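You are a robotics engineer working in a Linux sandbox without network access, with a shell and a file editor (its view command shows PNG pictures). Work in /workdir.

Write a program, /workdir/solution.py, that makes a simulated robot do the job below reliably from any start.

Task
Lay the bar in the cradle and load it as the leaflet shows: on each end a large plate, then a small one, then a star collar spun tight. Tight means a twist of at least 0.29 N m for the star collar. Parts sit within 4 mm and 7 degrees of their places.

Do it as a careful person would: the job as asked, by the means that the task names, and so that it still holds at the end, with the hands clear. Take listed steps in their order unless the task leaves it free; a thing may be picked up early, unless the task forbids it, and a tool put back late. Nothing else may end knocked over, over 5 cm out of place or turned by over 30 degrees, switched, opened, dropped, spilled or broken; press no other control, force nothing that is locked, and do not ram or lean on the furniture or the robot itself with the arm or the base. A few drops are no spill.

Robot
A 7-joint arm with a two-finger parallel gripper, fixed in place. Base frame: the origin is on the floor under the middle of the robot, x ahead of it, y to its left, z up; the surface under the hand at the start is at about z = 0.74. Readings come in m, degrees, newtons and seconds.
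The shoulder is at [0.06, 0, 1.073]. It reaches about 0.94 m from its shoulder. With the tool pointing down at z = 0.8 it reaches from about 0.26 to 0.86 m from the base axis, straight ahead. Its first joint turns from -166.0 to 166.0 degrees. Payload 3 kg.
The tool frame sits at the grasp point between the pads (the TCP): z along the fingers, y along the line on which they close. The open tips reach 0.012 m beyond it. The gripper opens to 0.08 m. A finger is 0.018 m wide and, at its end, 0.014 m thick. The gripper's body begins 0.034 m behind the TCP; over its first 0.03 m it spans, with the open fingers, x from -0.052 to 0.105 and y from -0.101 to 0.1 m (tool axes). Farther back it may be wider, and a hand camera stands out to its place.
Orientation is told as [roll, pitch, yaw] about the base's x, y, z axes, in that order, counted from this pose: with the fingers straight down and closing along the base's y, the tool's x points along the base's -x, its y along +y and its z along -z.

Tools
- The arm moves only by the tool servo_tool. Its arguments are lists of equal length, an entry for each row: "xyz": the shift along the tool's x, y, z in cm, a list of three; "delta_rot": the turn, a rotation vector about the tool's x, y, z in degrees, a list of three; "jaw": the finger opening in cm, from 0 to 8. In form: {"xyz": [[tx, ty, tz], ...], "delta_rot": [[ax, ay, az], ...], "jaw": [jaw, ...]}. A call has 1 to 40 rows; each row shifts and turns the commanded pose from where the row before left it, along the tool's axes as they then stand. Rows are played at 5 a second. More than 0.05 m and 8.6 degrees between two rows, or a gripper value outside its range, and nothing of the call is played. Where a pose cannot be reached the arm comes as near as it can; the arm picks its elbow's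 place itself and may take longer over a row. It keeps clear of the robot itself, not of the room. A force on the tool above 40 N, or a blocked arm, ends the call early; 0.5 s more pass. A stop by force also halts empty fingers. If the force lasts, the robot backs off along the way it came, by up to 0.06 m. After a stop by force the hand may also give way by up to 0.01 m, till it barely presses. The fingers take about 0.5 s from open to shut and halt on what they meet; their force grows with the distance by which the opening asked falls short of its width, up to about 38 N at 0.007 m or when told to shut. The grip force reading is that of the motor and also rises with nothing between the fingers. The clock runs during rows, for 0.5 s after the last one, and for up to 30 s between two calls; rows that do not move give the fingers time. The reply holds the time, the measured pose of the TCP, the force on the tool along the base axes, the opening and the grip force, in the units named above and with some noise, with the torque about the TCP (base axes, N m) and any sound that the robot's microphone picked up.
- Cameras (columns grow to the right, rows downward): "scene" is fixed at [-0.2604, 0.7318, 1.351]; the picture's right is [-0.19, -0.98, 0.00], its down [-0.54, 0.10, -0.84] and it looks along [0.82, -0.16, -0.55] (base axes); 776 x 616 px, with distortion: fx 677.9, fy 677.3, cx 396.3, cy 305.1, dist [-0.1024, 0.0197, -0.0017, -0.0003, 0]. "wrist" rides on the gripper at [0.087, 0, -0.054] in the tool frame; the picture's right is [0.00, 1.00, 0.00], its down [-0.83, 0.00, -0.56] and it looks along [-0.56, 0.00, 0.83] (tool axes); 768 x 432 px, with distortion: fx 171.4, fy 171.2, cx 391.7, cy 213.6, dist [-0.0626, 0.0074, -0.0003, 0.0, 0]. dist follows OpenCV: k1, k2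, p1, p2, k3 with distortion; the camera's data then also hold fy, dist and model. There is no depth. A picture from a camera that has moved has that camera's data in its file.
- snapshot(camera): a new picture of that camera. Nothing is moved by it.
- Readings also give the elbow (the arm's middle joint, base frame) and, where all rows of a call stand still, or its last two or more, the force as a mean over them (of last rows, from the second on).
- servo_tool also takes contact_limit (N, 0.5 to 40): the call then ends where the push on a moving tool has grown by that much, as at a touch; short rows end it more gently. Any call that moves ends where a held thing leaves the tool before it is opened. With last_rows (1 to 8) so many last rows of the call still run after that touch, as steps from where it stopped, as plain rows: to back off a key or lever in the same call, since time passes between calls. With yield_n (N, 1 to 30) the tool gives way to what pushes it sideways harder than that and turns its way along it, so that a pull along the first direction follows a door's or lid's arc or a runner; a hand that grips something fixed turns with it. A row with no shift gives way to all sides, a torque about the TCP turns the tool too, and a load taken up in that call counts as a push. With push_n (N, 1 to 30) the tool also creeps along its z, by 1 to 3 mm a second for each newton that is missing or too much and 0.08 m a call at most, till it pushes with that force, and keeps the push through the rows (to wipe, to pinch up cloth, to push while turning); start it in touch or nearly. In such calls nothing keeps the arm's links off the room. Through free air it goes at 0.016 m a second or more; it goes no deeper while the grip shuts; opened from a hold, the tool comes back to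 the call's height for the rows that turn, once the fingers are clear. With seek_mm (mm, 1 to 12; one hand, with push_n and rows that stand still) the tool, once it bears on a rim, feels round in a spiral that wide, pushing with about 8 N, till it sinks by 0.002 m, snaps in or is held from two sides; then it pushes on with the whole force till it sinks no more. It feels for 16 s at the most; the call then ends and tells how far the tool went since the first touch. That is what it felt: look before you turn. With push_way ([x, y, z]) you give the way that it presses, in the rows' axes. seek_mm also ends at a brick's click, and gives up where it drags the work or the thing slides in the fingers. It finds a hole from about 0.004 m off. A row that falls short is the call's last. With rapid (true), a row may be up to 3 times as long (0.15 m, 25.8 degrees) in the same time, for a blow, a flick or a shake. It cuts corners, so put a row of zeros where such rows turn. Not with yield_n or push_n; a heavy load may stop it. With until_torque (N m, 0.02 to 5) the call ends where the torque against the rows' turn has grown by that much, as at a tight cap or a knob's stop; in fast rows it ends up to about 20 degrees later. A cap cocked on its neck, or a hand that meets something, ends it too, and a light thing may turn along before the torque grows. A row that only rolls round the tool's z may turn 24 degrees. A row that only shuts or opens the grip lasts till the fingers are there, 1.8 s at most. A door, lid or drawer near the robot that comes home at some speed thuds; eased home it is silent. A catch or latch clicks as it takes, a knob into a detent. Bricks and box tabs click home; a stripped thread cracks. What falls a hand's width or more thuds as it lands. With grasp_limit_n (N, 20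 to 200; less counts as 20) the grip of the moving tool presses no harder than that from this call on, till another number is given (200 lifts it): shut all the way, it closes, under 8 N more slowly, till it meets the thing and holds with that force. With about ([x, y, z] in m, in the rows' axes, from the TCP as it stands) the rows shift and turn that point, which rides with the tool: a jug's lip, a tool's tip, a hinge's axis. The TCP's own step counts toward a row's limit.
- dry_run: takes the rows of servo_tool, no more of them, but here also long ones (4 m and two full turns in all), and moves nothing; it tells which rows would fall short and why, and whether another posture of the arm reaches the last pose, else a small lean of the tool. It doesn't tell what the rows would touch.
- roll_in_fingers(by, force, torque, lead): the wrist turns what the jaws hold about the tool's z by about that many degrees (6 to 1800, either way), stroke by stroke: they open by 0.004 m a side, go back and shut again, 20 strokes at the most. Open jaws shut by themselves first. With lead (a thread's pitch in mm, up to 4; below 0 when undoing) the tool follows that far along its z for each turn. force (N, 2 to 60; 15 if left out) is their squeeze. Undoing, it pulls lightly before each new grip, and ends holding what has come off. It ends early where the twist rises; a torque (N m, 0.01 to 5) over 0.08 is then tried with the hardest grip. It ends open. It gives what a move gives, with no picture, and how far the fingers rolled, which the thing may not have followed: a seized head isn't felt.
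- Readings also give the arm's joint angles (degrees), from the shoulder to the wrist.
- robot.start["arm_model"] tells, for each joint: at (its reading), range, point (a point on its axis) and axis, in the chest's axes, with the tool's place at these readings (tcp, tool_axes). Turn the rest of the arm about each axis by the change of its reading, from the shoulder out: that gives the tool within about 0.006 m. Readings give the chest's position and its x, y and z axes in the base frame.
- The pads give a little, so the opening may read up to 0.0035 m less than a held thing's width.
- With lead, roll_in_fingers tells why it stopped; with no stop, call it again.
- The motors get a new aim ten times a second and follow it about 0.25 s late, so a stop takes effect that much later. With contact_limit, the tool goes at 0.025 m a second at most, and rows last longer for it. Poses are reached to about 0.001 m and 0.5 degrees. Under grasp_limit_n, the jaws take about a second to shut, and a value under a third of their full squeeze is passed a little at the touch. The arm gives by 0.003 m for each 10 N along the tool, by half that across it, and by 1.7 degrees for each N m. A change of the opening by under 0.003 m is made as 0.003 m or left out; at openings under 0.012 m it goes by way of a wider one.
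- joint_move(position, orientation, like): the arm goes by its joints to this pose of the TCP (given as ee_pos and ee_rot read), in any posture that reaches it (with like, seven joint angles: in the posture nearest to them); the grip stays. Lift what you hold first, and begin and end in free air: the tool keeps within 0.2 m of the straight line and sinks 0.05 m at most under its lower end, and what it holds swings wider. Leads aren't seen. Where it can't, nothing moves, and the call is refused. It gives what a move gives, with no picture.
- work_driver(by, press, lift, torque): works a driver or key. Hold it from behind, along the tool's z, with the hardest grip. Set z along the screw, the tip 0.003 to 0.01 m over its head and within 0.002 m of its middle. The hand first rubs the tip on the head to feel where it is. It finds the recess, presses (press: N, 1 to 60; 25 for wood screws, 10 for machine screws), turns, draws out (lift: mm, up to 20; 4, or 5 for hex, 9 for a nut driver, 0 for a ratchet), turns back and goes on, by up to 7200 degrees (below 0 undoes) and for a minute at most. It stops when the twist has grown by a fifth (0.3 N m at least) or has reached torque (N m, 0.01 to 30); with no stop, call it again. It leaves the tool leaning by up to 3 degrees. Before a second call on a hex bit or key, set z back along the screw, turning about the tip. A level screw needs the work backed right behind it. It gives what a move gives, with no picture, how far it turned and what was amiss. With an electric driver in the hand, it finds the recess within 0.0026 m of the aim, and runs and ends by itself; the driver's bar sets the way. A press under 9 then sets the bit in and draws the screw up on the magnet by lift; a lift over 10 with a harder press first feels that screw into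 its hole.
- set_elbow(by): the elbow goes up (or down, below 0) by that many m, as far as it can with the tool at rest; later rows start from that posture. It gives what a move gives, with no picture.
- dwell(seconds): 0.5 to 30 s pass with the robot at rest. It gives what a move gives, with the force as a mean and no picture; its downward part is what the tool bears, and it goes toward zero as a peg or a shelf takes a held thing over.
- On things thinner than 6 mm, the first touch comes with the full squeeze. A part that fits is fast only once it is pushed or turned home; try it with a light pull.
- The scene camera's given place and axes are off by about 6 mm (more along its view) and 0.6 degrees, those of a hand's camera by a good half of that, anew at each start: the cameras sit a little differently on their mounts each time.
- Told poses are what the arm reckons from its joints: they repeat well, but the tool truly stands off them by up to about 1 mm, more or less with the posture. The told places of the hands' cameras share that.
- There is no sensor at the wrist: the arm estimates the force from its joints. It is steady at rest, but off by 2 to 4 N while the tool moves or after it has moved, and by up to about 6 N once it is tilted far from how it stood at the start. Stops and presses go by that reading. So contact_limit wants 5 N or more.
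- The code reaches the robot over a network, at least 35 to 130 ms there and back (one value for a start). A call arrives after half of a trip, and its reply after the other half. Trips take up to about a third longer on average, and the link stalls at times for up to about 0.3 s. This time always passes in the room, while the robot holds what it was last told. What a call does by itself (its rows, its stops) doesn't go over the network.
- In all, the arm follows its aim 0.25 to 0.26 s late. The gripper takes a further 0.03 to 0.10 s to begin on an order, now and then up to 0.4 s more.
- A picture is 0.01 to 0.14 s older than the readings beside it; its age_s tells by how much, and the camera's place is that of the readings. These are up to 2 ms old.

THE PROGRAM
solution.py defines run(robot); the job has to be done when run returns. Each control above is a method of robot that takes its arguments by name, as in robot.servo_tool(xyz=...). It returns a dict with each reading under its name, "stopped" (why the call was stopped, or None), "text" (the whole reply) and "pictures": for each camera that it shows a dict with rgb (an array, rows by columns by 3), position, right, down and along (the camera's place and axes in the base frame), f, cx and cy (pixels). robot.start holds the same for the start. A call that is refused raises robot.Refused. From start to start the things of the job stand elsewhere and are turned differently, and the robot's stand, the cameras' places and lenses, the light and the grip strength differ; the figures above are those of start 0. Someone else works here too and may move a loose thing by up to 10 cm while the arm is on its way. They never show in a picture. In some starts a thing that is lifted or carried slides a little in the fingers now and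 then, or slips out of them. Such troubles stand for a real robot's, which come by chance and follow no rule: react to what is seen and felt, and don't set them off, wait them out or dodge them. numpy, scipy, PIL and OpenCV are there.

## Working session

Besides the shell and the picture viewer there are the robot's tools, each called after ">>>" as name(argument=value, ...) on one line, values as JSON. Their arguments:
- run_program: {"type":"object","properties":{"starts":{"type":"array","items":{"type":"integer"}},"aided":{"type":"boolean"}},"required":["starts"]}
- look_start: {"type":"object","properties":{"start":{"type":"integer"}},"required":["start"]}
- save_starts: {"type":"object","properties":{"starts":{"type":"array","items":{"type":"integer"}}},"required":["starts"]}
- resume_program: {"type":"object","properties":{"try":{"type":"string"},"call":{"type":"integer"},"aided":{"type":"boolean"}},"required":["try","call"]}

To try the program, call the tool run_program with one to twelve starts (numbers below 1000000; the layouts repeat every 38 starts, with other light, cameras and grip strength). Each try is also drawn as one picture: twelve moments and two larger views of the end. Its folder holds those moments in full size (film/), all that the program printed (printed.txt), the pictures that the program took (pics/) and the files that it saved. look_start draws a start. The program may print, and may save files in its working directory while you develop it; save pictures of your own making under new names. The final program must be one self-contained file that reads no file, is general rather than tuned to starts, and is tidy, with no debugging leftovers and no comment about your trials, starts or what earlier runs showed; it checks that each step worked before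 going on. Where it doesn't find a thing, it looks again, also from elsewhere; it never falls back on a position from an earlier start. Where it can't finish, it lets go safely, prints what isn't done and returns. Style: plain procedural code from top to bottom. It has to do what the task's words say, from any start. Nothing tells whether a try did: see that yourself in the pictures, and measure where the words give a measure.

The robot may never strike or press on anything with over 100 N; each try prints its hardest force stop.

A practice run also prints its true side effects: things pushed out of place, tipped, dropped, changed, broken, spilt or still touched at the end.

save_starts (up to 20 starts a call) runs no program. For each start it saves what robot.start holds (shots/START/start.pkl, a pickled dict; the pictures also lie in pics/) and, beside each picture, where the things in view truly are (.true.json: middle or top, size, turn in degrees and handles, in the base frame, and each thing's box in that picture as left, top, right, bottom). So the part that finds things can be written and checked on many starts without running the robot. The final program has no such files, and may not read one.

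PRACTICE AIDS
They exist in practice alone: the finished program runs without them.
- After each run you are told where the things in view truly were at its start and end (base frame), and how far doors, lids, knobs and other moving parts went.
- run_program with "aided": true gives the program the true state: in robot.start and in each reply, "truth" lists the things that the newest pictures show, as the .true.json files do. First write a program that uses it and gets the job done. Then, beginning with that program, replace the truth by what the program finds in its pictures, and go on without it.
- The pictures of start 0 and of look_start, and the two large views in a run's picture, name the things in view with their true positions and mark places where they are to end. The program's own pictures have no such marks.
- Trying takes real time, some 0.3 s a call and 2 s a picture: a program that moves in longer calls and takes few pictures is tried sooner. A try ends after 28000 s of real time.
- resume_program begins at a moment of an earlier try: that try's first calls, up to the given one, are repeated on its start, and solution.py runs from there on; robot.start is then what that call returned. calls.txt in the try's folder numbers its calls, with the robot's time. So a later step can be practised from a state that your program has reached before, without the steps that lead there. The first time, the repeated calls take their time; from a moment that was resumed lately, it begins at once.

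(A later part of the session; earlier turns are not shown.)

>>> run_program(starts=[12,15,21,24,29,33,36,2], aided=true)

```text
start 12: the program ran to its end; ended at 329 s after 150 calls; force stops 0; side effects: none; picture: runs/056_start12/film.png
truly, at the start (base frame, m): dumbbell cradle middle [0.577, 0.543, 0.788], turned 73.0 degrees; dumbbell bar middle [0.445, 0.46, 0.762], turned -127.0 degrees; large weight plate middle [0.309, 0.642, 0.794], turned 38.0 degrees; small weight plate middle [0.28, 0.685, 0.784], turned -142.0 degrees; large weight plate middle [0.733, 0.314, 0.794], turned -115.0 degrees; small weight plate middle [0.779, 0.29, 0.784], turned 65.0 degrees; star collar middle [0.247, 0.725, 0.772], turned 121.0 degrees; plate stand middle [0.279, 0.684, 0.751], turned -52.0 degrees
truly, at the end (base frame, m): 
V3:fell83thud@100 V0:fell39@114 V1:fell121thud@129 V2:ge plate slipped o@140
ther exception occurred:

Traceback (most recent call last):
  File "solution.py", line 1415, in run
    try: (globals().get("experiment") or _run)(Spy(robot))
         ~~~~~~~~~~~~~~~~~~~~~~~~~~~~~~~~~~~~~^^^^^^^^^^^^
  File "solution.py", line 1328, in experiment
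    res = str(t)[12:30]; let_go(arm, scene); find_again(arm, scene, name)
                                             ~~~~~~~~~~^^^^^^^^^^^^^^^^^^
  File "solution.py", line 1401, in g
    r = f(*a, **k)
  File "solution.py", line 1300, in find_again
    t = min([t for t in T if "large" in t["name"]], key=lambda t: np.linalg.norm((t["centre"] - scene["right large plate"].p)[:2]) * -1)
ValueError: min() iterable argument is empty

calls 150 real 387

start 15: the program ran to its end; ended at 218 s after 93 calls; force stops 0; side effects: bell large left is still touched; bell large left was dropped, not set down; picture: runs/056_start15/film.png
truly, at the start (base frame, m): dumbbell cradle middle [0.55, 0.442, 0.788], turned -57.0 degrees; dumbbell bar middle [0.363, 0.401, 0.762], turned -124.0 degrees; large weight plate middle [0.332, 0.599, 0.794], turned 11.0 degrees; small weight plate middle [0.325, 0.65, 0.784], turned -169.0 degrees; large weight plate middle [0.684, 0.341, 0.794], turned -168.0 degrees; small weight plate middle [0.691, 0.29, 0.784], turned 11.0 degrees; star collar middle [0.314, 0.701, 0.772], turned 95.0 degrees; star collar middle [0.703, 0.239, 0.772], turned -85.0 degrees; plate stand middle [0.324, 0.65, 0.751], turned -79.0 degrees
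truly, at the end (base frame, m): dumbbell cradle middle [0.521, 0.437, 0.788], turned -44.0 degrees; dumbbell bar middle [0.52, 0.438, 0.825], turned -134.0 degrees; large weight plate middle [0.351, 0.445, 0.94], turned -157.0 degrees; small weight plate middle [0.325, 0.65, 0.784], turned -169.0 degrees; large weight plate middle [0.684, 0.341, 0.794], turned -168.0 degrees; small weight plate middle [0.691, 0.29, 0.784], turned 11.0 degrees; star collar middle [0.314, 0.701, 0.772], turned -85.0 degrees; star collar middle [0.703, 0.239, 0.772], turned -85.0 degrees; plate stand middle [0.324, 0.65, 0.751], turned -79.0 degrees; leaflet middle [0.631, 0.659, 0.873], turned -44.0 degrees
V0:fell53@64 V1:fell132thud@79
lobals().get("experiment") or _run)(Spy(robot))
         ~~~~~~~~~~~~~~~~~~~~~~~~~~~~~~~~~~~~~^^^^^^^^^^^^
  File "solution.py", line 1328, in experiment
    res = str(t)[12:30]; let_go(arm, scene); find_again(arm, scene, name)
                                             ~~~~~~~~~~^^^^^^^^^^^^^^^^^^
  File "solution.py", line 1401, in g
    r = f(*a, **k)
  File "solution.py", line 1295, in find_again
    travel(arm, scene, lookouts(thing.p)[1]); D["thud"] = "thud" in arm.reading["text"]
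    ~~~~~~^^^^^^^^^^^^^^^^^^^^^^^^^^^^^^^^^^
  File "solution.py", line 533, in travel
    raise Trouble(arm.reading["stopped"] or "the place is out of reach")
<run_path>.Trouble: the place is out of reach

calls 93 real 280

start 21: the program ran to its end; ended at 422 s after 179 calls; force stops 0; side effects: bell large left was dropped, not set down; picture: runs/056_start21/film.png
truly, at the start (base frame, m): dumbbell cradle middle [0.523, 0.452, 0.788], turned -45.0 degrees; dumbbell bar middle [0.418, 0.365, 0.762], turned -129.0 degrees; large weight plate middle [0.35, 0.694, 0.794], turned 57.0 degrees; small weight plate middle [0.308, 0.725, 0.784], turned -123.0 degrees; large weight plate middle [0.626, 0.255, 0.794], turned -160.0 degrees; small weight plate middle [0.641, 0.206, 0.784], turned 20.0 degrees; star collar middle [0.263, 0.752, 0.772], turned 141.0 degrees; star collar middle [0.66, 0.157, 0.772], turned -76.0 degrees; plate stand middle [0.642, 0.206, 0.751], turned -70.0 degrees
truly, at the end (base frame, m): dumbbell cradle middle [0.506, 0.436, 0.788], turned -45.0 degrees; dumbbell bar middle [0.505, 0.436, 0.825], turned -135.0 degrees; large weight plate middle [0.73, 0.248, 0.746], turned -153.0 degrees; small weight plate middle [0.307, 0.725, 0.785], turned -123.0 degrees; large weight plate middle [0.626, 0.255, 0.794], turned -160.0 degrees; small weight plate middle [0.641, 0.206, 0.784], turned 20.0 degrees; star collar middle [0.263, 0.752, 0.772], turned -39.0 degrees; star collar middle [0.655, 0.155, 0.772], turned -71.0 degrees; plate stand middle [0.642, 0.206, 0.751], turned -70.0 degrees
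V2:UP0@56 V3:fell344thud@88 V0s:fell109thud@105 V1:fell149thud@119 V2:fell74thud@134 V3:UP3@148 V0:ge plate slipped o@164 V1:fell134thud@179
calls 179 real 443

start 24: the program ran to its end; ended at 505 s after 224 calls; force stops 0; side effects: none; picture: runs/056_start24/film.png
truly, at the start (base frame, m): dumbbell cradle middle [0.489, 0.593, 0.788], turned 33.0 degrees; dumbbell bar middle [0.294, 0.54, 0.762], turned -123.0 degrees; large weight plate middle [0.167, 0.712, 0.794], turned 50.0 degrees; small weight plate middle [0.129, 0.748, 0.784], turned -130.0 degrees; large weight plate middle [0.518, 0.378, 0.794], turned -150.0 degrees; small weight plate middle [0.541, 0.332, 0.784], turned 29.0 degrees; star collar middle [0.088, 0.781, 0.772], turned 133.0 degrees; star collar middle [0.568, 0.287, 0.772], turned -67.0 degrees
truly, at the end (base frame, m): dumbbell cradle middle [0.45, 0.555, 0.788], turned -28.0 degrees; dumbbell bar middle [0.449, 0.555, 0.825], turned -118.0 degrees; large weight plate middle [0.238, 0.617, 0.746], turned 138.0 degrees; small weight plate middle [0.129, 0.748, 0.784], turned -130.0 degrees; large weight plate middle [0.518, 0.378, 0.794], turned -150.0 degrees; small weight plate middle [0.541, 0.332, 0.784], turned 29.0 degrees; star collar middle [0.088, 0.781, 0.772], turned -24.0 degrees; star collar middle [0.568, 0.287, 0.772], turned -67.0 degrees; plate stand middle [0.128, 0.747, 0.751], turned -40.0 degrees; plate stand middle [0.542, 0.332, 0.751], turned -60.0 degrees
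V3:fell15@91 V0:fell35@105 V1:fell54thud@132 V2s:UP6@148 V3:UP5@167 V0:UP23@187 V1:UP3@206 V2:ow 4: the held thi@224
calls 224 real 467

start 29: the program ran to its end; ended at 526 s after 225 calls; force stops 1, the hardest at 40 N; side effects: none; picture: runs/056_start29/film.png
truly, at the start (base frame, m): dumbbell cradle middle [0.373, 0.542, 0.788], turned -165.0 degrees; dumbbell bar middle [0.209, 0.502, 0.762], turned -134.0 degrees; large weight plate middle [0.144, 0.725, 0.794], turned 38.0 degrees; small weight plate middle [0.114, 0.767, 0.784], turned -143.0 degrees; large weight plate middle [0.469, 0.368, 0.794], turned -139.0 degrees; small weight plate middle [0.501, 0.327, 0.784], turned 41.0 degrees; star collar middle [0.082, 0.808, 0.772], turned 121.0 degrees; star collar middle [0.536, 0.288, 0.772], turned -56.0 degrees
truly, at the end (base frame, m): dumbbell cradle middle [0.361, 0.524, 0.788], turned 165.0 degrees; dumbbell bar middle [0.36, 0.524, 0.825], turned -104.0 degrees; large weight plate middle [0.221, 0.595, 0.786], turned -69.0 degrees; small weight plate middle [0.114, 0.768, 0.784], turned -142.0 degrees; large weight plate middle [0.469, 0.368, 0.794], turned -139.0 degrees; small weight plate middle [0.501, 0.327, 0.784], turned 41.0 degrees; star collar middle [0.082, 0.808, 0.772], turned -58.0 degrees; star collar middle [0.536, 0.288, 0.772], turned -56.0 degrees; plate stand middle [0.113, 0.767, 0.751], turned -52.0 degrees; leaflet middle [0.473, 0.756, 0.873], turned -45.0 degrees; plate stand middle [0.502, 0.327, 0.751], turned -49.0 degrees
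V2:fell68thud@94 V3s:UP18@110 V0:UP4@129 V1:UP45@148 V2:UP4@168 V3:UP6@187 V0:UP0@206 V1:UP34@225
calls 225 real 490

start 33: the program ran to its end; ended at 498 s after 209 calls; force stops 0; side effects: none; picture: runs/056_start33/film.png
truly, at the start (base frame, m): dumbbell cradle middle [0.351, 0.66, 0.788], turned 121.0 degrees; dumbbell bar middle [0.334, 0.42, 0.762], turned -140.0 degrees; large weight plate middle [0.102, 0.663, 0.794], turned 31.0 degrees; small weight plate middle [0.078, 0.709, 0.784], turned -149.0 degrees; large weight plate middle [0.549, 0.4, 0.794], turned -123.0 degrees; small weight plate middle [0.591, 0.369, 0.784], turned 57.0 degrees; star collar middle [0.05, 0.753, 0.772], turned 115.0 degrees; star collar middle [0.635, 0.342, 0.772], turned -39.0 degrees; plate stand middle [0.077, 0.709, 0.751], turned -59.0 degrees
truly, at the end (base frame, m): dumbbell cradle middle [0.34, 0.628, 0.788], turned 159.0 degrees; dumbbell bar middle [0.34, 0.628, 0.825], turned -111.0 degrees; large weight plate middle [0.414, 0.436, 0.786], turned 89.0 degrees; small weight plate middle [0.078, 0.709, 0.785], turned -149.0 degrees; large weight plate middle [0.549, 0.4, 0.794], turned -123.0 degrees; small weight plate middle [0.591, 0.369, 0.784], turned 57.0 degrees; star collar middle [0.05, 0.753, 0.772], turned -78.0 degrees; star collar middle [0.635, 0.342, 0.772], turned -39.0 degrees; plate stand middle [0.591, 0.37, 0.751], turned -33.0 degrees
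V3:ow 3: the held thi@95 V0:fell40@110 V1:UP26@124 V2:UP3@143 V3:fell46@162 V0:UP2@176 V1:fell44@195 V2:UP7@209
calls 209 real 487

start 36: the program ran to its end; ended at 350 s after 180 calls; force stops 0; side effects: bell large left on the floor; bell large left was dropped, not set down; picture: runs/056_start36/film.png
truly, at the start (base frame, m): dumbbell cradle middle [0.362, 0.622, 0.788], turned -158.0 degrees; dumbbell bar middle [0.326, 0.435, 0.762], turned -132.0 degrees; large weight plate middle [0.197, 0.711, 0.794], turned 38.0 degrees; small weight plate middle [0.167, 0.754, 0.784], turned -142.0 degrees; large weight plate middle [0.539, 0.313, 0.794], turned -108.0 degrees; small weight plate middle [0.587, 0.294, 0.784], turned 72.0 degrees; star collar middle [0.135, 0.794, 0.772], turned 121.0 degrees; star collar middle [0.637, 0.279, 0.772], turned -24.0 degrees
truly, at the end (base frame, m): dumbbell cradle middle [0.322, 0.577, 0.788], turned 173.0 degrees; dumbbell bar middle [0.324, 0.576, 0.825], turned -97.0 degrees; large weight plate middle [0.181, 0.281, 0.006], turned 146.0 degrees; small weight plate middle [0.176, 0.76, 0.784], turned 39.0 degrees; large weight plate middle [0.539, 0.313, 0.794], turned -108.0 degrees; small weight plate middle [0.587, 0.294, 0.784], turned 72.0 degrees; star collar middle [0.144, 0.8, 0.772], turned -39.0 degrees; star collar middle [0.637, 0.279, 0.772], turned -24.0 degrees; plate stand middle [0.177, 0.76, 0.751], turned -51.0 degrees; plate stand middle [0.588, 0.295, 0.751], turned -18.0 degrees
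V1s:fell466thud@89 V2:ge plate was not f@102 V3:ge plate was not f@115 V0:ge plate was not f@128 V1:ge plate was not f@141 V2:ge plate was not f@154 V3:ge plate was not f@167 V0:ge plate was not f@180
calls 180 real 389

start 2: the program ran to its end; ended at 486 s after 220 calls; force stops 0; side effects: bell large left was dropped, not set down; picture: runs/056_start2/film.png
truly, at the start (base frame, m): dumbbell cradle middle [0.385, 0.592, 0.788], turned -145.0 degrees; dumbbell bar middle [0.209, 0.55, 0.762], turned -132.0 degrees; large weight plate middle [0.05, 0.743, 0.794], turned 8.0 degrees; small weight plate middle [0.046, 0.795, 0.784], turned -172.0 degrees; large weight plate middle [0.56, 0.458, 0.794], turned -143.0 degrees; small weight plate middle [0.589, 0.414, 0.784], turned 36.0 degrees; star collar middle [0.038, 0.846, 0.772], turned 91.0 degrees; star collar middle [0.621, 0.373, 0.772], turned -60.0 degrees; plate stand middle [0.59, 0.415, 0.751], turned -54.0 degrees
truly, at the end (base frame, m): dumbbell cradle middle [0.371, 0.575, 0.788], turned 162.0 degrees; dumbbell bar middle [0.371, 0.575, 0.825], turned -108.0 degrees; large weight plate middle [0.223, 0.707, 0.746], turned -87.0 degrees; small weight plate middle [0.046, 0.795, 0.784], turned -172.0 degrees; large weight plate middle [0.56, 0.458, 0.794], turned -143.0 degrees; small weight plate middle [0.589, 0.414, 0.784], turned 36.0 degrees; star collar middle [0.038, 0.847, 0.772], turned -88.0 degrees; star collar middle [0.621, 0.373, 0.772], turned -60.0 degrees; plate stand middle [0.045, 0.795, 0.751], turned -82.0 degrees; leaflet middle [0.499, 0.781, 0.873], turned -47.0 degrees
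V3:UP1@91 V0:UP6@110 V1:UP2@130 V2:fell188thud@161 V3s:fell176thud@178 V0:fell27@193 V1:fell77thud@208 V2:ow 3: the held thi@220
calls 220 real 449
```

```bash
cd /workdir && wc -l src/*.py && cat build.sh && grep -n "V\[" src/*.py; grep -n "^V " src/*.py
```

```text
   94 src/a_head.py
   39 src/b_models.py
  259 src/c_vision.py
  142 src/d_motion.py
  216 src/e_scene.py
  483 src/f_job.py
   54 src/g_run.py
 1287 total
#!/bin/bash
# build.sh [dev [experiment.py]]
cd /workdir; cat src/*.py > solution.py
[ -n "$2" ] && cat $2 >> solution.py
[ -n "$1" ] && cat tools/dev.py >> solution.py
python -m py_compile solution.py && wc -l solution.py
src/f_job.py:49:        usual, more = by_faces, [Grip(100, V["depth"] * AXIS + s * 0.029 * R[:, 1], R, 0.044, 0.036, False)
src/f_job.py:127:    grip(arm, arm.reading["width"] + (0.012 if pinched(arm) else V["open"]))
src/f_job.py:129:    clear = shifted(arm.aim, -0.03 * (pose[1][:, 2] if V["axial"] or pinched(arm) else level(heading(pose[1][:, 2]))))
src/b_models.py:24:V = dict(depth=0.012, open=0.004, axial=True)
```

```bash
cd /workdir && cat src/a_head.py src/b_models.py
```

```text
"""Lay the dumbbell bar in its cradle, load the plates and spin the star collars tight."""
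from collections import namedtuple
from types import SimpleNamespace

import cv2
import numpy as np
from scipy.ndimage import gaussian_filter, map_coordinates
from scipy.optimize import least_squares
from scipy.spatial.transform import Rotation

AXIS, ACROSS, UP = np.eye(3)
SIDES = (-1, 1)
TOOL_DOWN = np.diag([-1.0, 1.0, -1.0])
SHOULDER = np.array([0.06, 0.0, 1.073])
TABLE = 0.74
BAR_HEIGHT = 0.8245
HOVER = 0.895


class Trouble(Exception):
    """A step did not work."""


# ---------------------------------------------------------------- geometry

def unit(v):
    return np.asarray(v, float) / np.linalg.norm(v)


def rotation(degrees):
    return Rotation.from_rotvec(degrees, degrees=True).as_matrix()


def turn(axis, degrees):
    return rotation(unit(axis) * degrees)


def swing(a, b):
    """The smallest turn from direction a to direction b, as a rotation vector in degrees."""
    axis = np.cross(a, b)
    size = np.linalg.norm(axis)
    return axis / max(size, 1e-9) * np.degrees(np.arctan2(size, a @ b))


def level(degrees):
    return np.array([np.cos(np.radians(degrees)), np.sin(np.radians(degrees)), 0.0])


def heading(v):
    return np.degrees(np.arctan2(v[1], v[0]))


def wrap(degrees, period=360):
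    return (degrees + period / 2) % period - period / 2


def bearing(p):
    return heading(p - SHOULDER)


def reach(p):
    return np.linalg.norm((p - SHOULDER)[..., :2], axis=-1)


def at_height(p, z):
    return np.array([p[0], p[1], z])


def pointing_down(yaw):
    """The tool's attitude with the fingers down and the camera looking toward this heading."""
    return turn(UP, yaw) @ TOOL_DOWN


def lattice(xs, ys, zs):
    return np.stack(np.meshgrid(xs, ys, zs, indexing="ij"), -1).reshape(-1, 3)


def box(x0, x1, y0, y1, z0, z1):
    return lattice((x0, x1), (y0, y1), (z0, z1))


def lathe(radius, x0, x1, bevel=0.0):
    rings = [(x0, radius - bevel), (x1, radius - bevel)] + [(x0 + bevel, radius), (x1 - bevel, radius)] * (bevel > 0)
    return np.array([[x, *(r * level(a)[:2])] for x, r in rings for a in np.arange(0, 360, 7.5)])


def corners_of(shape):
    return np.vstack([corners for _, corners in shape])


def placed(solids, p, R=np.eye(3)):
    return [(material, p + corners @ R.T) for material, corners in solids]


# ---------------------------------------------------------------- shapes
# A shape is a list of convex solids, each with its material. Its x runs along the bar or the bore.

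PRONG = ((0.0147, 0.07), (0.024, 0.07), (0.024, 0.096), (0.019, 0.096), (0.0147, 0.089))
LOBE = [(0, 0)] + [(0.0231 + 0.003 * np.cos(np.radians(6 * a))) * level(a)[:2] for a in range(-30, 31, 5)]
CRADLE = ([("green", box(-0.065, 0.065, -0.08, 0.08, 0, 0.0102))]
          + [("green", box(s * 0.042, s * 0.0537, -0.024, 0.024, 0.01, 0.07)) for s in SIDES]
          + [("green", np.array([[s * x, t * y, z] for x in (0.042, 0.0537) for y, z in PRONG]))
             for s in SIDES for t in SIDES])
BAR = ([("black", lathe(0.0139, -0.0558, 0.0558))]
       + [("chrome", lathe(0.0218, s * 0.0558, s * 0.0612)) for s in SIDES]
       + [("chrome", lathe(0.0118, s * 0.0612, s * 0.1078)) for s in SIDES])
LARGE = [("teal", lathe(0.046, -0.0065, 0.0065, bevel=0.0015))]
SMALL = [("orange", lathe(0.036, -0.0058, 0.0058, bevel=0.0015))]
COLLAR = ([("chrome", np.array([[x, y, z] for x in (-0.0062, 0.0062) for y, z in LOBE]) @ turn(AXIS, a))
           for a in range(0, 360, 60)] + [("chrome", lathe(0.0175, -0.009, 0.009))])
STAND = ([("wood", box(-0.08, 0.08, -0.045, 0.045, 0, 0.006))]
         + [("wood", box(x - 0.003, x + 0.003, -0.04, 0.04, 0.006, 0.022))
            for x in (-0.062, -0.042, -0.0095, 0.0092, 0.039, 0.0645)])
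LEAFLET = [("paper", lattice(np.linspace(-0.21, 0.21, 15), np.linspace(0.006, 0.32, 12), [0]) @ turn(AXIS, -54))]
HAND = [box(-0.02, 0.02, -0.1, 0.1, -0.05, -0.034), box(-0.032, 0.032, -0.1, 0.1, -0.1, -0.05),
        box(0.02, 0.105, -0.03, 0.03, -0.1, -0.034), box(-0.055, 0.055, -0.055, 0.055, -0.27, -0.064)]
WRIST = [box(-0.055, 0.055, -0.14, 0.14, -0.33, -0.13)]
V = dict(depth=0.012, open=0.004, axial=True)
PADS = np.array([[-0.0006, s * 0.0455, 0.0026] for s in SIDES])
HEADINGS = [turn(UP, a) for a in range(0, 360, 10)]

# What sets a material apart: a mix of the logarithms of red, green and blue, its least value, its fall at an edge.
TRAITS = {"teal": ((-1, 1, 0), 0.28, 0.2), "orange": ((1, -1, 0), 0.34, 0.2), "green": ((-1, 1, 0), 0.09, 0.08),
          "black": ((0, -1, 0), 0.8, 0.25), "wood": ((0, 1, -1), 0.14, 0.09)}

# Where the parts stand in a stand, how far from the bar's middle they belong, and the thread's pitch.
SLOTS = {"large plate": np.array([-0.052, 0, 0.054]), "small plate": np.array([0, 0, 0.044]),
         "collar": np.array([0.052, 0, 0.032])}
SEATS = {"large plate": 0.0675, "small plate": 0.08, "collar": 0.0945}
BORE = 0.0128
PITCH = 0.002
TIGHT = 0.29
TRIES = [(0, 0.0003)] * 2 + [(r * level(a))[:2] for r in (0.0022, 0.004) for a in range(90, 450, 60)]
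```

```bash
cd /workdir && sed -n 1,420p src/f_job.py
```

```text
# ---------------------------------------------------------------- the steps of the job

def check_hold(arm, name):
    if arm.reading["width"] < 0.006:
        raise Trouble(f"the {name} slipped out of the fingers")


def draw_near(arm, scene, name):
    """Where a stand's collar is all but out of reach, draw the stand a little nearer by the plate in its slot."""
    stand = scene[name]
    excess = reach(stand.p + stand.R @ SLOTS["collar"]) - 0.835
    if excess > 0.003:
        pull = -min(0.032, 0.01 + 1.2 * excess) * stand.R[:, 0]
        move(arm, shifted(arm.aim, pull), shifted(arm.aim, 0.95 * pull), step=0.004, contact_limit=20)
        put(scene, with_load(scene, name), stand.p + 0.95 * pull, stand.R)


def tilted(tilt, roll, yaw=0):
    """A tool attitude that closes across a part's bore: tilted out of its plane with the camera's side going down,
    and rolled about its axis."""
    return turn(AXIS, roll) @ turn(UP, yaw) @ turn(ACROSS, -tilt) @ pointing_down(0)


def grips_for(thing):
    """The ways to take the bar or a part, with some more for a part that has fallen."""
    if thing.shape is BAR:
        attitudes = [(abs(lean), tilted(0, lean, yaw)) for lean in range(-24, 25, 4) for yaw in (0, 180)]
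        return [Grip(lean, -(0.002 + 0.0002 * lean) * R[:, 2], R, 0.046, 0.027) for lean, R in attitudes]
    half, radius = corners_of(thing.shape).max(0)[:2]
    attitudes = [(abs(lean) + 5 * abs(tilt), turn(AXIS, lean) @ turn(ACROSS, tilt) @ pointing_down(yaw))
                 for lean in range(-45, 46, 5) for tilt in (0, -4, 4) for yaw in (-90, 90)]
    by_faces = [Grip(cost, (0.009 - radius) * R[:, 2], R, 0.036, 2 * half - 0.001) for cost, R in attitudes]
    rolls = range(0, 360, 60 if thing.shape is COLLAR else 15)
    from_face = [Grip(100 + abs(tilt + 65) + 2000 * out + flip / 12, out * AXIS, tilted(tilt, roll) @ turn(UP, flip),
                      0.08, 0.071, not flip)
                 for tilt in range(-75, -44, 10) for roll in rolls for out in (0.004, 0.0075, 0.0105) for flip in (0, 180)]
    if thing.shape is COLLAR:
        attitudes = [(tilt + 4 * abs(roll), 0.0025 + 0.00035 * abs(roll), tilted(tilt, roll, yaw))
                     for tilt in (15, 20, 25) for roll in (0, -5, 5, -10, 10) for yaw in (0, 180)]
        usual = [Grip(cost, -out * R[:, 2], R, 0.07, 0.05) for cost, out, R in attitudes]
        more = ([g._replace(opening=0.068, width=0.05) for g in from_face]
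                + [g._replace(cost=g.cost + 200, p=0.6 * g.p, direct=False) for g in by_faces])
    elif thing.shape is SMALL:
        usual, more = by_faces, from_face
    else:
        attitudes = [tilted(-77, roll) for roll in rolls]
        usual, more = by_faces, [Grip(100, V["depth"] * AXIS + s * 0.029 * R[:, 1], R, 0.044, 0.036, False)
                                 for R in attitudes for s in SIDES]
    return usual if thing.on else usual + more


def seize(arm, scene, name, grips):
    """Shut the fingers on a thing in the best of the grips. Gives that grip and the tool's pose before they shut."""
    choice, pose = hover(arm, scene, name, grips)
    approach = pose[1][:, 2]
    arm.misses += [pose[1]] * (not scene[name].on)
    settle(arm, shifted(pose, -0.04 * approach), contact_limit=15)
    move(arm, pose, step=0.01, rest=1, contact_limit=15)
    if scene[name].shape is LARGE and not choice.direct and 0.003 < shortfall(arm, pose, approach) < 0.015:
        move(arm, rest=5, push_n=8, seek_mm=4)
        arm.aim = tool_pose(arm.reading)
        move(arm, shifted(arm.aim, shortfall(arm, pose, approach) * approach), rest=1, contact_limit=15)
    if shortfall(arm, pose, approach) > 0.004:
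        raise Trouble(f"the fingers met something on their way to the {name}")
    pose = tool_pose(arm.reading)
    if abs(grip(arm, 0) - choice.width) > 0.005:
        raise Trouble(f"the fingers did not close on the {name}")
    return choice, pose


def take(arm, scene, name, height):
    """Pick a thing up and lift its middle to this height. Tells whether it can go to its place in this grip."""
    thing = scene[name]
    choice, (p, R) = seize(arm, scene, name, grips_for(thing))
    axis = thing.R[:, 0] @ R
    squared = axis * (ACROSS if abs(axis[1]) > 0.7 else 1 - ACROSS)
    arm.hold = (thing.p - p) @ R * [1, not choice.direct, 1], rotation(swing(axis, unit(squared))) @ R.T @ thing.R
    stand, thing.on = thing.on, "hand"
    if stand and name.endswith("small plate"):
        draw_near(arm, scene, stand)
    arm.taken, arm.misses = arm.aim, []
    move(arm, shifted(arm.aim, max(height - thing.p[2], 0.03) * UP), step=0.015, rest=1)
    check_hold(arm, name)
    return choice.direct


def pinched(arm):
    return abs(arm.hold[1][1, 0]) > 0.7


def on_table(scene, p):
    """How far a place lies behind the line up to which the table is known to reach."""
    leaflet = scene["leaflet"]
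    return (p - leaflet.p) @ leaflet.R[:, 1] + leaflet.room


def free_place(arm, scene, name):
    """Where to set the held part down so that the hand can take it anew: on its rim if the hand can do that,
    else flat. Gives its middle and the tool's pose."""
    thing, points = scene[name], obstacles(scene)
    half, radius = corners_of(thing.shape).max(0)[:2]
    steps, choices = np.arange(-0.3, 0.31, 0.025), []
    for p in at_height(scene["cradle"].p, TABLE + radius) + lattice(steps, steps, [0]):
        room = np.linalg.norm((points - p)[:, :2], axis=1).min()
        if room > 0.05 and 0.02 < on_table(scene, p) < scene["leaflet"].room - 0.05 and 0.45 < reach(p) < 0.76:
            ways = [(0, p, level(bearing(p)), pointing_down(bearing(p) + 90))] if pinched(arm) else [
                (0.3, at_height(p, TABLE + half), UP, pointing_down(bearing(p))),
                *[(0, p, level(yaw), tilted(-77, 0, yaw + 180)) for yaw in bearing(p) + [-70, -50, 50, 70]]]
            for cost, centre, u, attitude in ways:
                pose = holding(arm, centre, u, attitude)
                gap = min(clearance(points, shifted(pose, -back * pose[1][:, 2]), HAND + WRIST, TABLE - 0.015)
                          for back in (0, 0.04))
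                cost += np.linalg.norm(p - thing.p) - 3 * min(room, 0.09) - 20 * min(gap, wrist_room(pose)[0], 0.02)
                choices.append((cost, centre, pose))
    if not choices:
        raise Trouble(f"there is no room to set the {name} down")
    return min(choices, key=lambda choice: choice[0])[1:]


def set_down(arm, scene, name):
    thing, (p, pose) = scene[name], free_place(arm, scene, name)
    travel(arm, scene, shifted(pose, 0.03 * UP))
    check_hold(arm, name)
    move(arm, shifted(pose, -0.002 * UP), step=0.005, rest=1, contact_limit=8)
    grip(arm, arm.reading["width"] + (0.012 if pinched(arm) else V["open"]))
    thing.p, thing.R, thing.on = p, pose[1] @ arm.hold[1], None
    clear = shifted(arm.aim, -0.03 * (pose[1][:, 2] if V["axial"] or pinched(arm) else level(heading(pose[1][:, 2]))))
    move(arm, clear, step=0.005)
    move(arm, (at_height(clear[0], HOVER), clear[1]))
    find_again(arm, scene, name)


def fetch(arm, scene, name):
    """Take a part in a grip in which it can go on the bar. Gives the tool's attitude for that."""
    for _ in range(4):
        direct, u = take(arm, scene, name, BAR_HEIGHT), outward(scene, name)
        if direct and pinched(arm):
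            return pointing_down(heading(outward(scene, "left")) - 90)
        pose = min((holding(arm, scene["bar"].p + 0.128 * u, u, pointing_down(heading(u) + yaw)) for yaw in (0, 180)),
                   key=lambda pose: pose[1][:, 2] @ u)
        if direct and (pose[1][2, 2] < -0.85 or wrist_room(pose)[0] > 0):
            return pose[1]
        set_down(arm, scene, name)
    raise Trouble(f"the {name} does not stay upright")


def line_up(arm, scene, name, goal, freedom):
    """Carry the held thing to a pose by the cradle, and from there measure both in one picture."""
    thing = scene[name]
    for least in (0.42, 0.38, 0.34, 0.3, 0.26):
        travel(arm, scene, goal())
        p, R = tool_pose(arm.reading)
        thing.p, thing.R = p + R @ arm.hold[0], R @ arm.hold[1]
        views = [look(arm)]
        if not measure(views, scene, [name], freedom, least=0.25, shifts=[-0.006 * UP, -0.01 * UP]):
            raise Trouble(f"the {name} does not show in the hand")
        arm.hold = (thing.p - p) @ R, R.T @ thing.R
        if len(locate(arm, scene, "cradle", views, least)) == 1 and np.linalg.norm(goal()[0] - p) < 0.012:
            return
    raise Trouble("the cradle could not be pinned down")


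def holding(arm, centre, u, attitude):
    """The tool pose, near this attitude, that has the held thing's middle at centre and its axis along u."""
    axis = attitude @ arm.hold[1][:, 0]
    R = rotation(swing(axis * np.sign(axis @ u), u)) @ attitude
    return centre - R @ arm.hold[0], R


def square_cradle(arm, scene):
    """Turn the cradle so that the bar will lie across the arm, with the open fingers in its notches."""
    cradle = scene["cradle"]
    for _ in range(8):
        error = wrap(bearing(cradle.p) + 96 - heading(cradle.R[:, 0]), 180)
        if -14 < error < 8:
            return
        tip = cradle.R.T @ level(bearing(cradle.p) - 90)
        yaw = bearing(cradle.p) + 6 - error - heading(cradle.R[:, 0])
        grips = [Grip(lean, (0.088 + 0.0004 * lean) * UP, turn(tip, lean) @ pointing_down(yaw), 0.08, 0.08)
                 for lean in range(0, 17, 2)]
        _, (p, R) = hover(arm, scene, "cradle", grips)
        error = wrap(bearing(cradle.p) + 96 - heading(cradle.R[:, 0]), 180)
        lean = rotation(swing(-UP, R[:, 2]))
        lag = 7 * np.sign(error)
        poses = [(p, lean @ turn(UP, a) @ lean.T @ R) for a in np.linspace(0, error + lag, int(abs(error) / 2.2) + 4)]
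        settle(arm, shifted(poses[0], 0.035 * UP))
        if move(arm, poses[0], step=0.01, contact_limit=12):
            move(arm, *poses, contact_limit=25)
            turned = heading(arm.aim[1][:, 1]) - heading(R[:, 1]) - lag
            move(arm, (p, lean @ turn(UP, turned) @ lean.T @ R), step=0.002)
            put(scene, ["cradle"], cradle.p, turn(UP, turned) @ cradle.R)
        move(arm, (at_height(p, HOVER), arm.aim[1]), rest=1)
        locate(arm, scene, "cradle")
    raise Trouble("the cradle could not be turned")


def parking_place(scene):
    """A place for the cradle in easy reach, clear of the stands and of the table's edge."""
    start = scene["cradle"].p
    out, side = level(bearing(start)), level(bearing(start) + 90)
    slots = [scene[f"{end} stand"].p + scene[f"{end} stand"].R @ SLOTS["large plate"] for end in ("right", "left")]

    def cost(p):
        room = min(np.linalg.norm((p - slot)[:2]) for slot in slots)
        faults = [0.03 - (start - p) @ out, reach(p) - 0.68, 0.19 - room, 0.07 - on_table(scene, p)]
        return np.linalg.norm(p - start) + np.maximum(faults, 0) @ [2, 3, 5, 10]

    return min((start - 0.01 * a * out + 0.01 * b * side for a in range(13) for b in range(-5, 6)), key=cost)


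def drag(arm, scene, name, shift):
    """Draw a thing that the fingers hold over the table, and let go of it."""
    thing, (p, R) = scene[name], tool_pose(arm.reading)
    move(arm, (p + 0.001 * UP + shift, R), step=0.008, rest=1)
    put(scene, with_load(scene, name), thing.p + (tool_pose(arm.reading)[0] - p) * [1, 1, 0], thing.R)
    grip(arm, 0.05)
    move(arm, (at_height(arm.aim[0], HOVER + 0.02), arm.aim[1]), rest=1)


def slide(arm, scene, name, shift):
    """Shift the fallen bar by one of its ends, or the cradle by the bar in it."""
    if name == "bar":
        grips = [g._replace(p=g.p + s * 0.085 * AXIS, width=0.023) for g in grips_for(scene[name]) for s in SIDES]
    else:
        grips = [Grip(abs(lean), (BAR_HEIGHT - TABLE + 0.004) * UP, tilted(-14, lean, yaw), 0.046, 0.029)
                 for lean in range(-20, 21, 5) for yaw in (0, 180)]
    arm.misses = []
    seize(arm, scene, name, grips)
    drag(arm, scene, name, shift)
    arm.misses = []


def make_room(arm, scene, name):
    """Part a fallen thing from the cradle that it lies against."""
    mover, other = ("bar", "cradle") if name == "bar" else ("cradle", name)
    thing, names = scene[mover], with_load(scene, mover)
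    bodies, points = [corners for _, corners in joint_shape(scene, names)], obstacles(scene, but=[*names, other])

    def cost(shift):
        p = thing.p + shift
        faults = [0.02 - clearance(points, (p, thing.R), bodies, 0), reach(p) - 0.72, 0.05 - on_table(scene, p)]
        return np.maximum(faults, 0) @ [10, 3, 10] - np.linalg.norm((p - scene[other].p)[:2])

    away = heading(thing.p - scene[other].p)
    slide(arm, scene, mover, min((r * level(away + a) for r in (0.04, 0.06, 0.08) for a in range(-75, 76, 15)), key=cost))
    find_again(arm, scene, name)


def lay_bar(arm, scene, name):
    bar, cradle = scene[name], scene["cradle"]
    if bar.on != "cradle":
        square_cradle(arm, scene)
    take(arm, scene, name, 0.865)

    def over(height, miss=0.0):
        u, seat = outward(scene, "left"), at_height(cradle.p, BAR_HEIGHT)
        attitudes = [turn(u, -lean) @ pointing_down(heading(u)) for lean in range(0, 31, 5)]
        attitude = next((R for R in attitudes if wrist_room((seat, R))[0] > 0.01), attitudes[-1])
        return holding(arm, seat + miss * u + height * UP, u, attitude)

    for miss in (0, 0, 0.002, -0.002, 0.004, -0.004):
        line_up(arm, scene, name, lambda: over(0.04), (3, 1, 2, 0, 3, 1))
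        settle(arm, over(0.04, miss))
        check_hold(arm, name)
        move(arm, over(-0.001, miss), step=0.005, rest=1, contact_limit=20)
        check_hold(arm, name)
        if shortfall(arm, over(0, miss), -UP) < 0.009:
            break
        move(arm, over(0.04, miss), rest=1)
    else:
        raise Trouble("the bar did not go into the cradle")
    bar.p, bar.R, bar.on = at_height(cradle.p, BAR_HEIGHT), cradle.R, "cradle"
    drag(arm, scene, "cradle", parking_place(scene) - cradle.p)
    locate(arm, scene, "cradle")
    cradle.home = cradle.p


def start_on_bar(arm, scene, name, attitude, front, inside, raised, freedom):
    """Bring the held part before its end of the bar and ease it on. Gives the tool pose with the part at inside."""
    def on_axis(distance, across=0.0, up=0.0):
        u = outward(scene, name)
        return holding(arm, scene["bar"].p + distance * u + across * np.cross(UP, u) + up * UP, u, attitude)

    for miss in TRIES:
        line_up(arm, scene, name, lambda: on_axis(front, up=raised), freedom)
        settle(arm, on_axis(front, *miss))
        check_hold(arm, name)
        move(arm, on_axis(inside, *miss), step=0.003, rest=1)
        check_hold(arm, name)
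        if shortfall(arm, on_axis(inside, *miss), -outward(scene, name)) < 0.0025:
            return on_axis(inside, *miss)
        move(arm, on_axis(front, *miss), step=0.005, rest=1)
    raise Trouble(f"the {name} did not go on the bar")


def let_go_on_bar(arm, scene, name, opening, distance):
    thing, u = scene[name], outward(scene, name)
    grip(arm, opening)
    thing.p, thing.on = scene["bar"].p + distance * u, "cradle"
    move(arm, (at_height(arm.aim[0], HOVER + 0.02), arm.aim[1]), rest=1)


def distance_out(scene, name):
    """How far from the middle of the bar a part sits."""
    return (scene[name].p - scene["bar"].p) @ outward(scene, name)


def start_plate(arm, scene, name):
    """Put a plate on the bar: a large one all the way, a small one as far as the fingers have room."""
    plate = scene[name]
    attitude = fetch(arm, scene, name)
    freedom = (0.3, 3, 3, 0, 0.5, 0.5) if pinched(arm) else (2, 2, 2, 0, 4, 4)
    pose = start_on_bar(arm, scene, name, attitude, 0.125, 0.108, 0, freedom)
    u, stop = outward(scene, name), SEATS["large plate"] + 0.0005 if plate.shape is LARGE else 0.099
    move(arm, shifted(pose, (stop - 0.108) * u), step=0.004, rest=1, contact_limit=15)
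    reached = 0.108 + (tool_pose(arm.reading)[0] - pose[0]) @ u
    plate.R = scene["cradle"].R
    let_go_on_bar(arm, scene, name, min(arm.reading["width"] + 0.007, 0.08), reached)


def load_plate(arm, scene, name):
    """Put a plate on the bar and push it home with the shut fingers."""
    plate, seat = scene[name], SEATS[name.split(" ", 1)[1]]
    half, radius = corners_of(plate.shape).max(0)[:2]
    if plate.on != "cradle":
        start_plate(arm, scene, name)
    for slack in (0.0025, 0.006, 0.006):
        if not measure(locate(arm, scene, "cradle"), scene, [name], (4, 0, 0, 0, 0, 0), least=0.18):
            raise Trouble(f"the {name} is not on the bar")
        distance = distance_out(scene, name)
        if distance < seat + slack:
            return
        u, attitude = outward(scene, name), pointing_down(heading(outward(scene, "left")) - 90)
        home = scene["bar"].p + (seat + half + 0.0105) * u + (radius - 0.008) * UP, attitude
        behind = shifted(home, (distance - seat + 0.011) * u)
        travel(arm, scene, (at_height(behind[0], HOVER), attitude), jaw=0)
        move(arm, behind)
        move(arm, home, step=0.004, rest=1, contact_limit=15)
        move(arm, shifted(home, 0.008 * u), (at_height(home[0] + 0.008 * u, HOVER + 0.02), attitude), rest=1)
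        plate.p = scene["bar"].p + seat * u
    raise Trouble(f"the {name} is not home")


def start_collar(arm, scene, name):
    """Put a collar on the bar and give it a first turn into the thread."""
    collar = scene[name]
    attitude = turn(outward(scene, name), 15) @ fetch(arm, scene, name)
    freedom = (2, 0.5, 2, 5, 4, 1) if abs(arm.hold[1][1, 1]) > 0.9 else (2, 2, 2, 5, 4, 4)
    p, R = start_on_bar(arm, scene, name, attitude, 0.128, 0.11, 0.05, freedom)
    u = outward(scene, name)
    p, centre = p - 0.007 * u, p + R @ arm.hold[0]
    move(arm, (p, R), step=0.002)
    move(arm, *[(centre + turn(-u, a) @ (p - centre), turn(-u, a) @ R) for a in range(5, 31, 5)])
    collar.R = arm.aim[1] @ arm.hold[1]
    let_go_on_bar(arm, scene, name, 0.066, 0.1054)


def at_collar(scene, name, distance, angle, tilt=15, height=0.003):
    """The tool pose astride a collar, rolled by an angle about the bar in the sense that tightens."""
    u = outward(scene, name)
    roll = turn(-u, angle)
    return (scene["bar"].p + distance * u + roll @ UP * height,
            roll @ turn(np.cross(UP, u), tilt) @ pointing_down(heading(u) + 180))


def view_collar(arm, scene, name):
    """Measure where a collar sits on the bar and how it is turned, from above and from further out. Gives the views."""
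    collar = scene[name]
    travel(arm, scene, at_collar(scene, name, 0.035, 0, tilt=0, height=0.085), jaw=0.066)
    views = locate(arm, scene, "cradle")
    travel(arm, scene, at_collar(scene, name, 0.115, 0, tilt=0, height=0.05))
    views.append(look(arm))
    R, fine = turn(UP, heading(outward(scene, name))), np.arange(-2, 3) * 0.001
    spots = scene["bar"].p + lattice(np.arange(0.09, 0.112, 0.001), fine, fine) @ R.T
    _, collar.p, collar.R = max((best_match(views, COLLAR, spots, R @ turn(AXIS, a)) for a in range(0, 60, 5)),
                                key=lambda f: f[0])
    if not measure(views, scene, [name], (2, 1, 1, 4, 0, 0), least=0.3, spans=(4, 3, 2, 2)):
        raise Trouble(f"the {name} is not on the bar")
    return views


def flats_angle(scene, name):
    """The roll of the hand, give or take sixths of a turn, at which it meets a collar's flats."""
    lobe = scene[name].R[:, 1]
    return np.degrees(np.arctan2(-lobe[2], lobe @ np.cross(UP, outward(scene, name)))) + 30


def stroke_range(scene, name):
    """The sixth of a turn, most nearly upright, through which the arm can roll the hand about a collar."""
    away = 1 if name.startswith("right") else -1
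    far = next((a for a in range(30, 0, -2) if wrist_room(at_collar(scene, name, 0.11, away * a))[0] > 0.005), 0)
    return sorted((away * far, away * (far - 60)))


def stroke_collar(arm, scene, name, ends):
    """Turn a collar on by its flats, a sixth of a turn at most at a time, in strokes that end at these angles."""
    collar, u = scene[name], outward(scene, name)
    low, _ = stroke_range(scene, name)
    flats, distance = flats_angle(scene, name), max(distance_out(scene, name), SEATS["collar"])
    move(arm, shifted(at_collar(scene, name, distance + 0.01, 0), 0.07 * UP), jaw=0.066)
    if not settle(arm, at_collar(scene, name, distance + 0.0065, 0), contact_limit=15):
        raise Trouble(f"the fingers met something on their way to the {name}")
    for end in ends:
        angle = low + (flats - low + 1) % 60 - 1
        end = max(end, angle)
        move(arm, at_collar(scene, name, distance + 0.0065, angle))
        if not 0.043 < grip(arm, 0) < 0.054:
            raise Trouble(f"the fingers did not close on the {name}")
        distance = max(distance - PITCH * (end - angle) / 360, SEATS["collar"])
        move(arm, at_collar(scene, name, distance + 0.0065, end))
        flats = end + np.interp(arm.reading["width"], (0.0487, 0.0505, 0.052), (0, 15, 30))
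        grip(arm, 0.066)
        collar.p, collar.R = scene["bar"].p + distance * u, turn(-u, flats + 30) @ turn(UP, heading(u))
    move(arm, at_collar(scene, name, distance + 0.0065, 0),
         shifted(at_collar(scene, name, distance + 0.015, 0), 0.07 * UP))


def load_collar(arm, scene, name):
```

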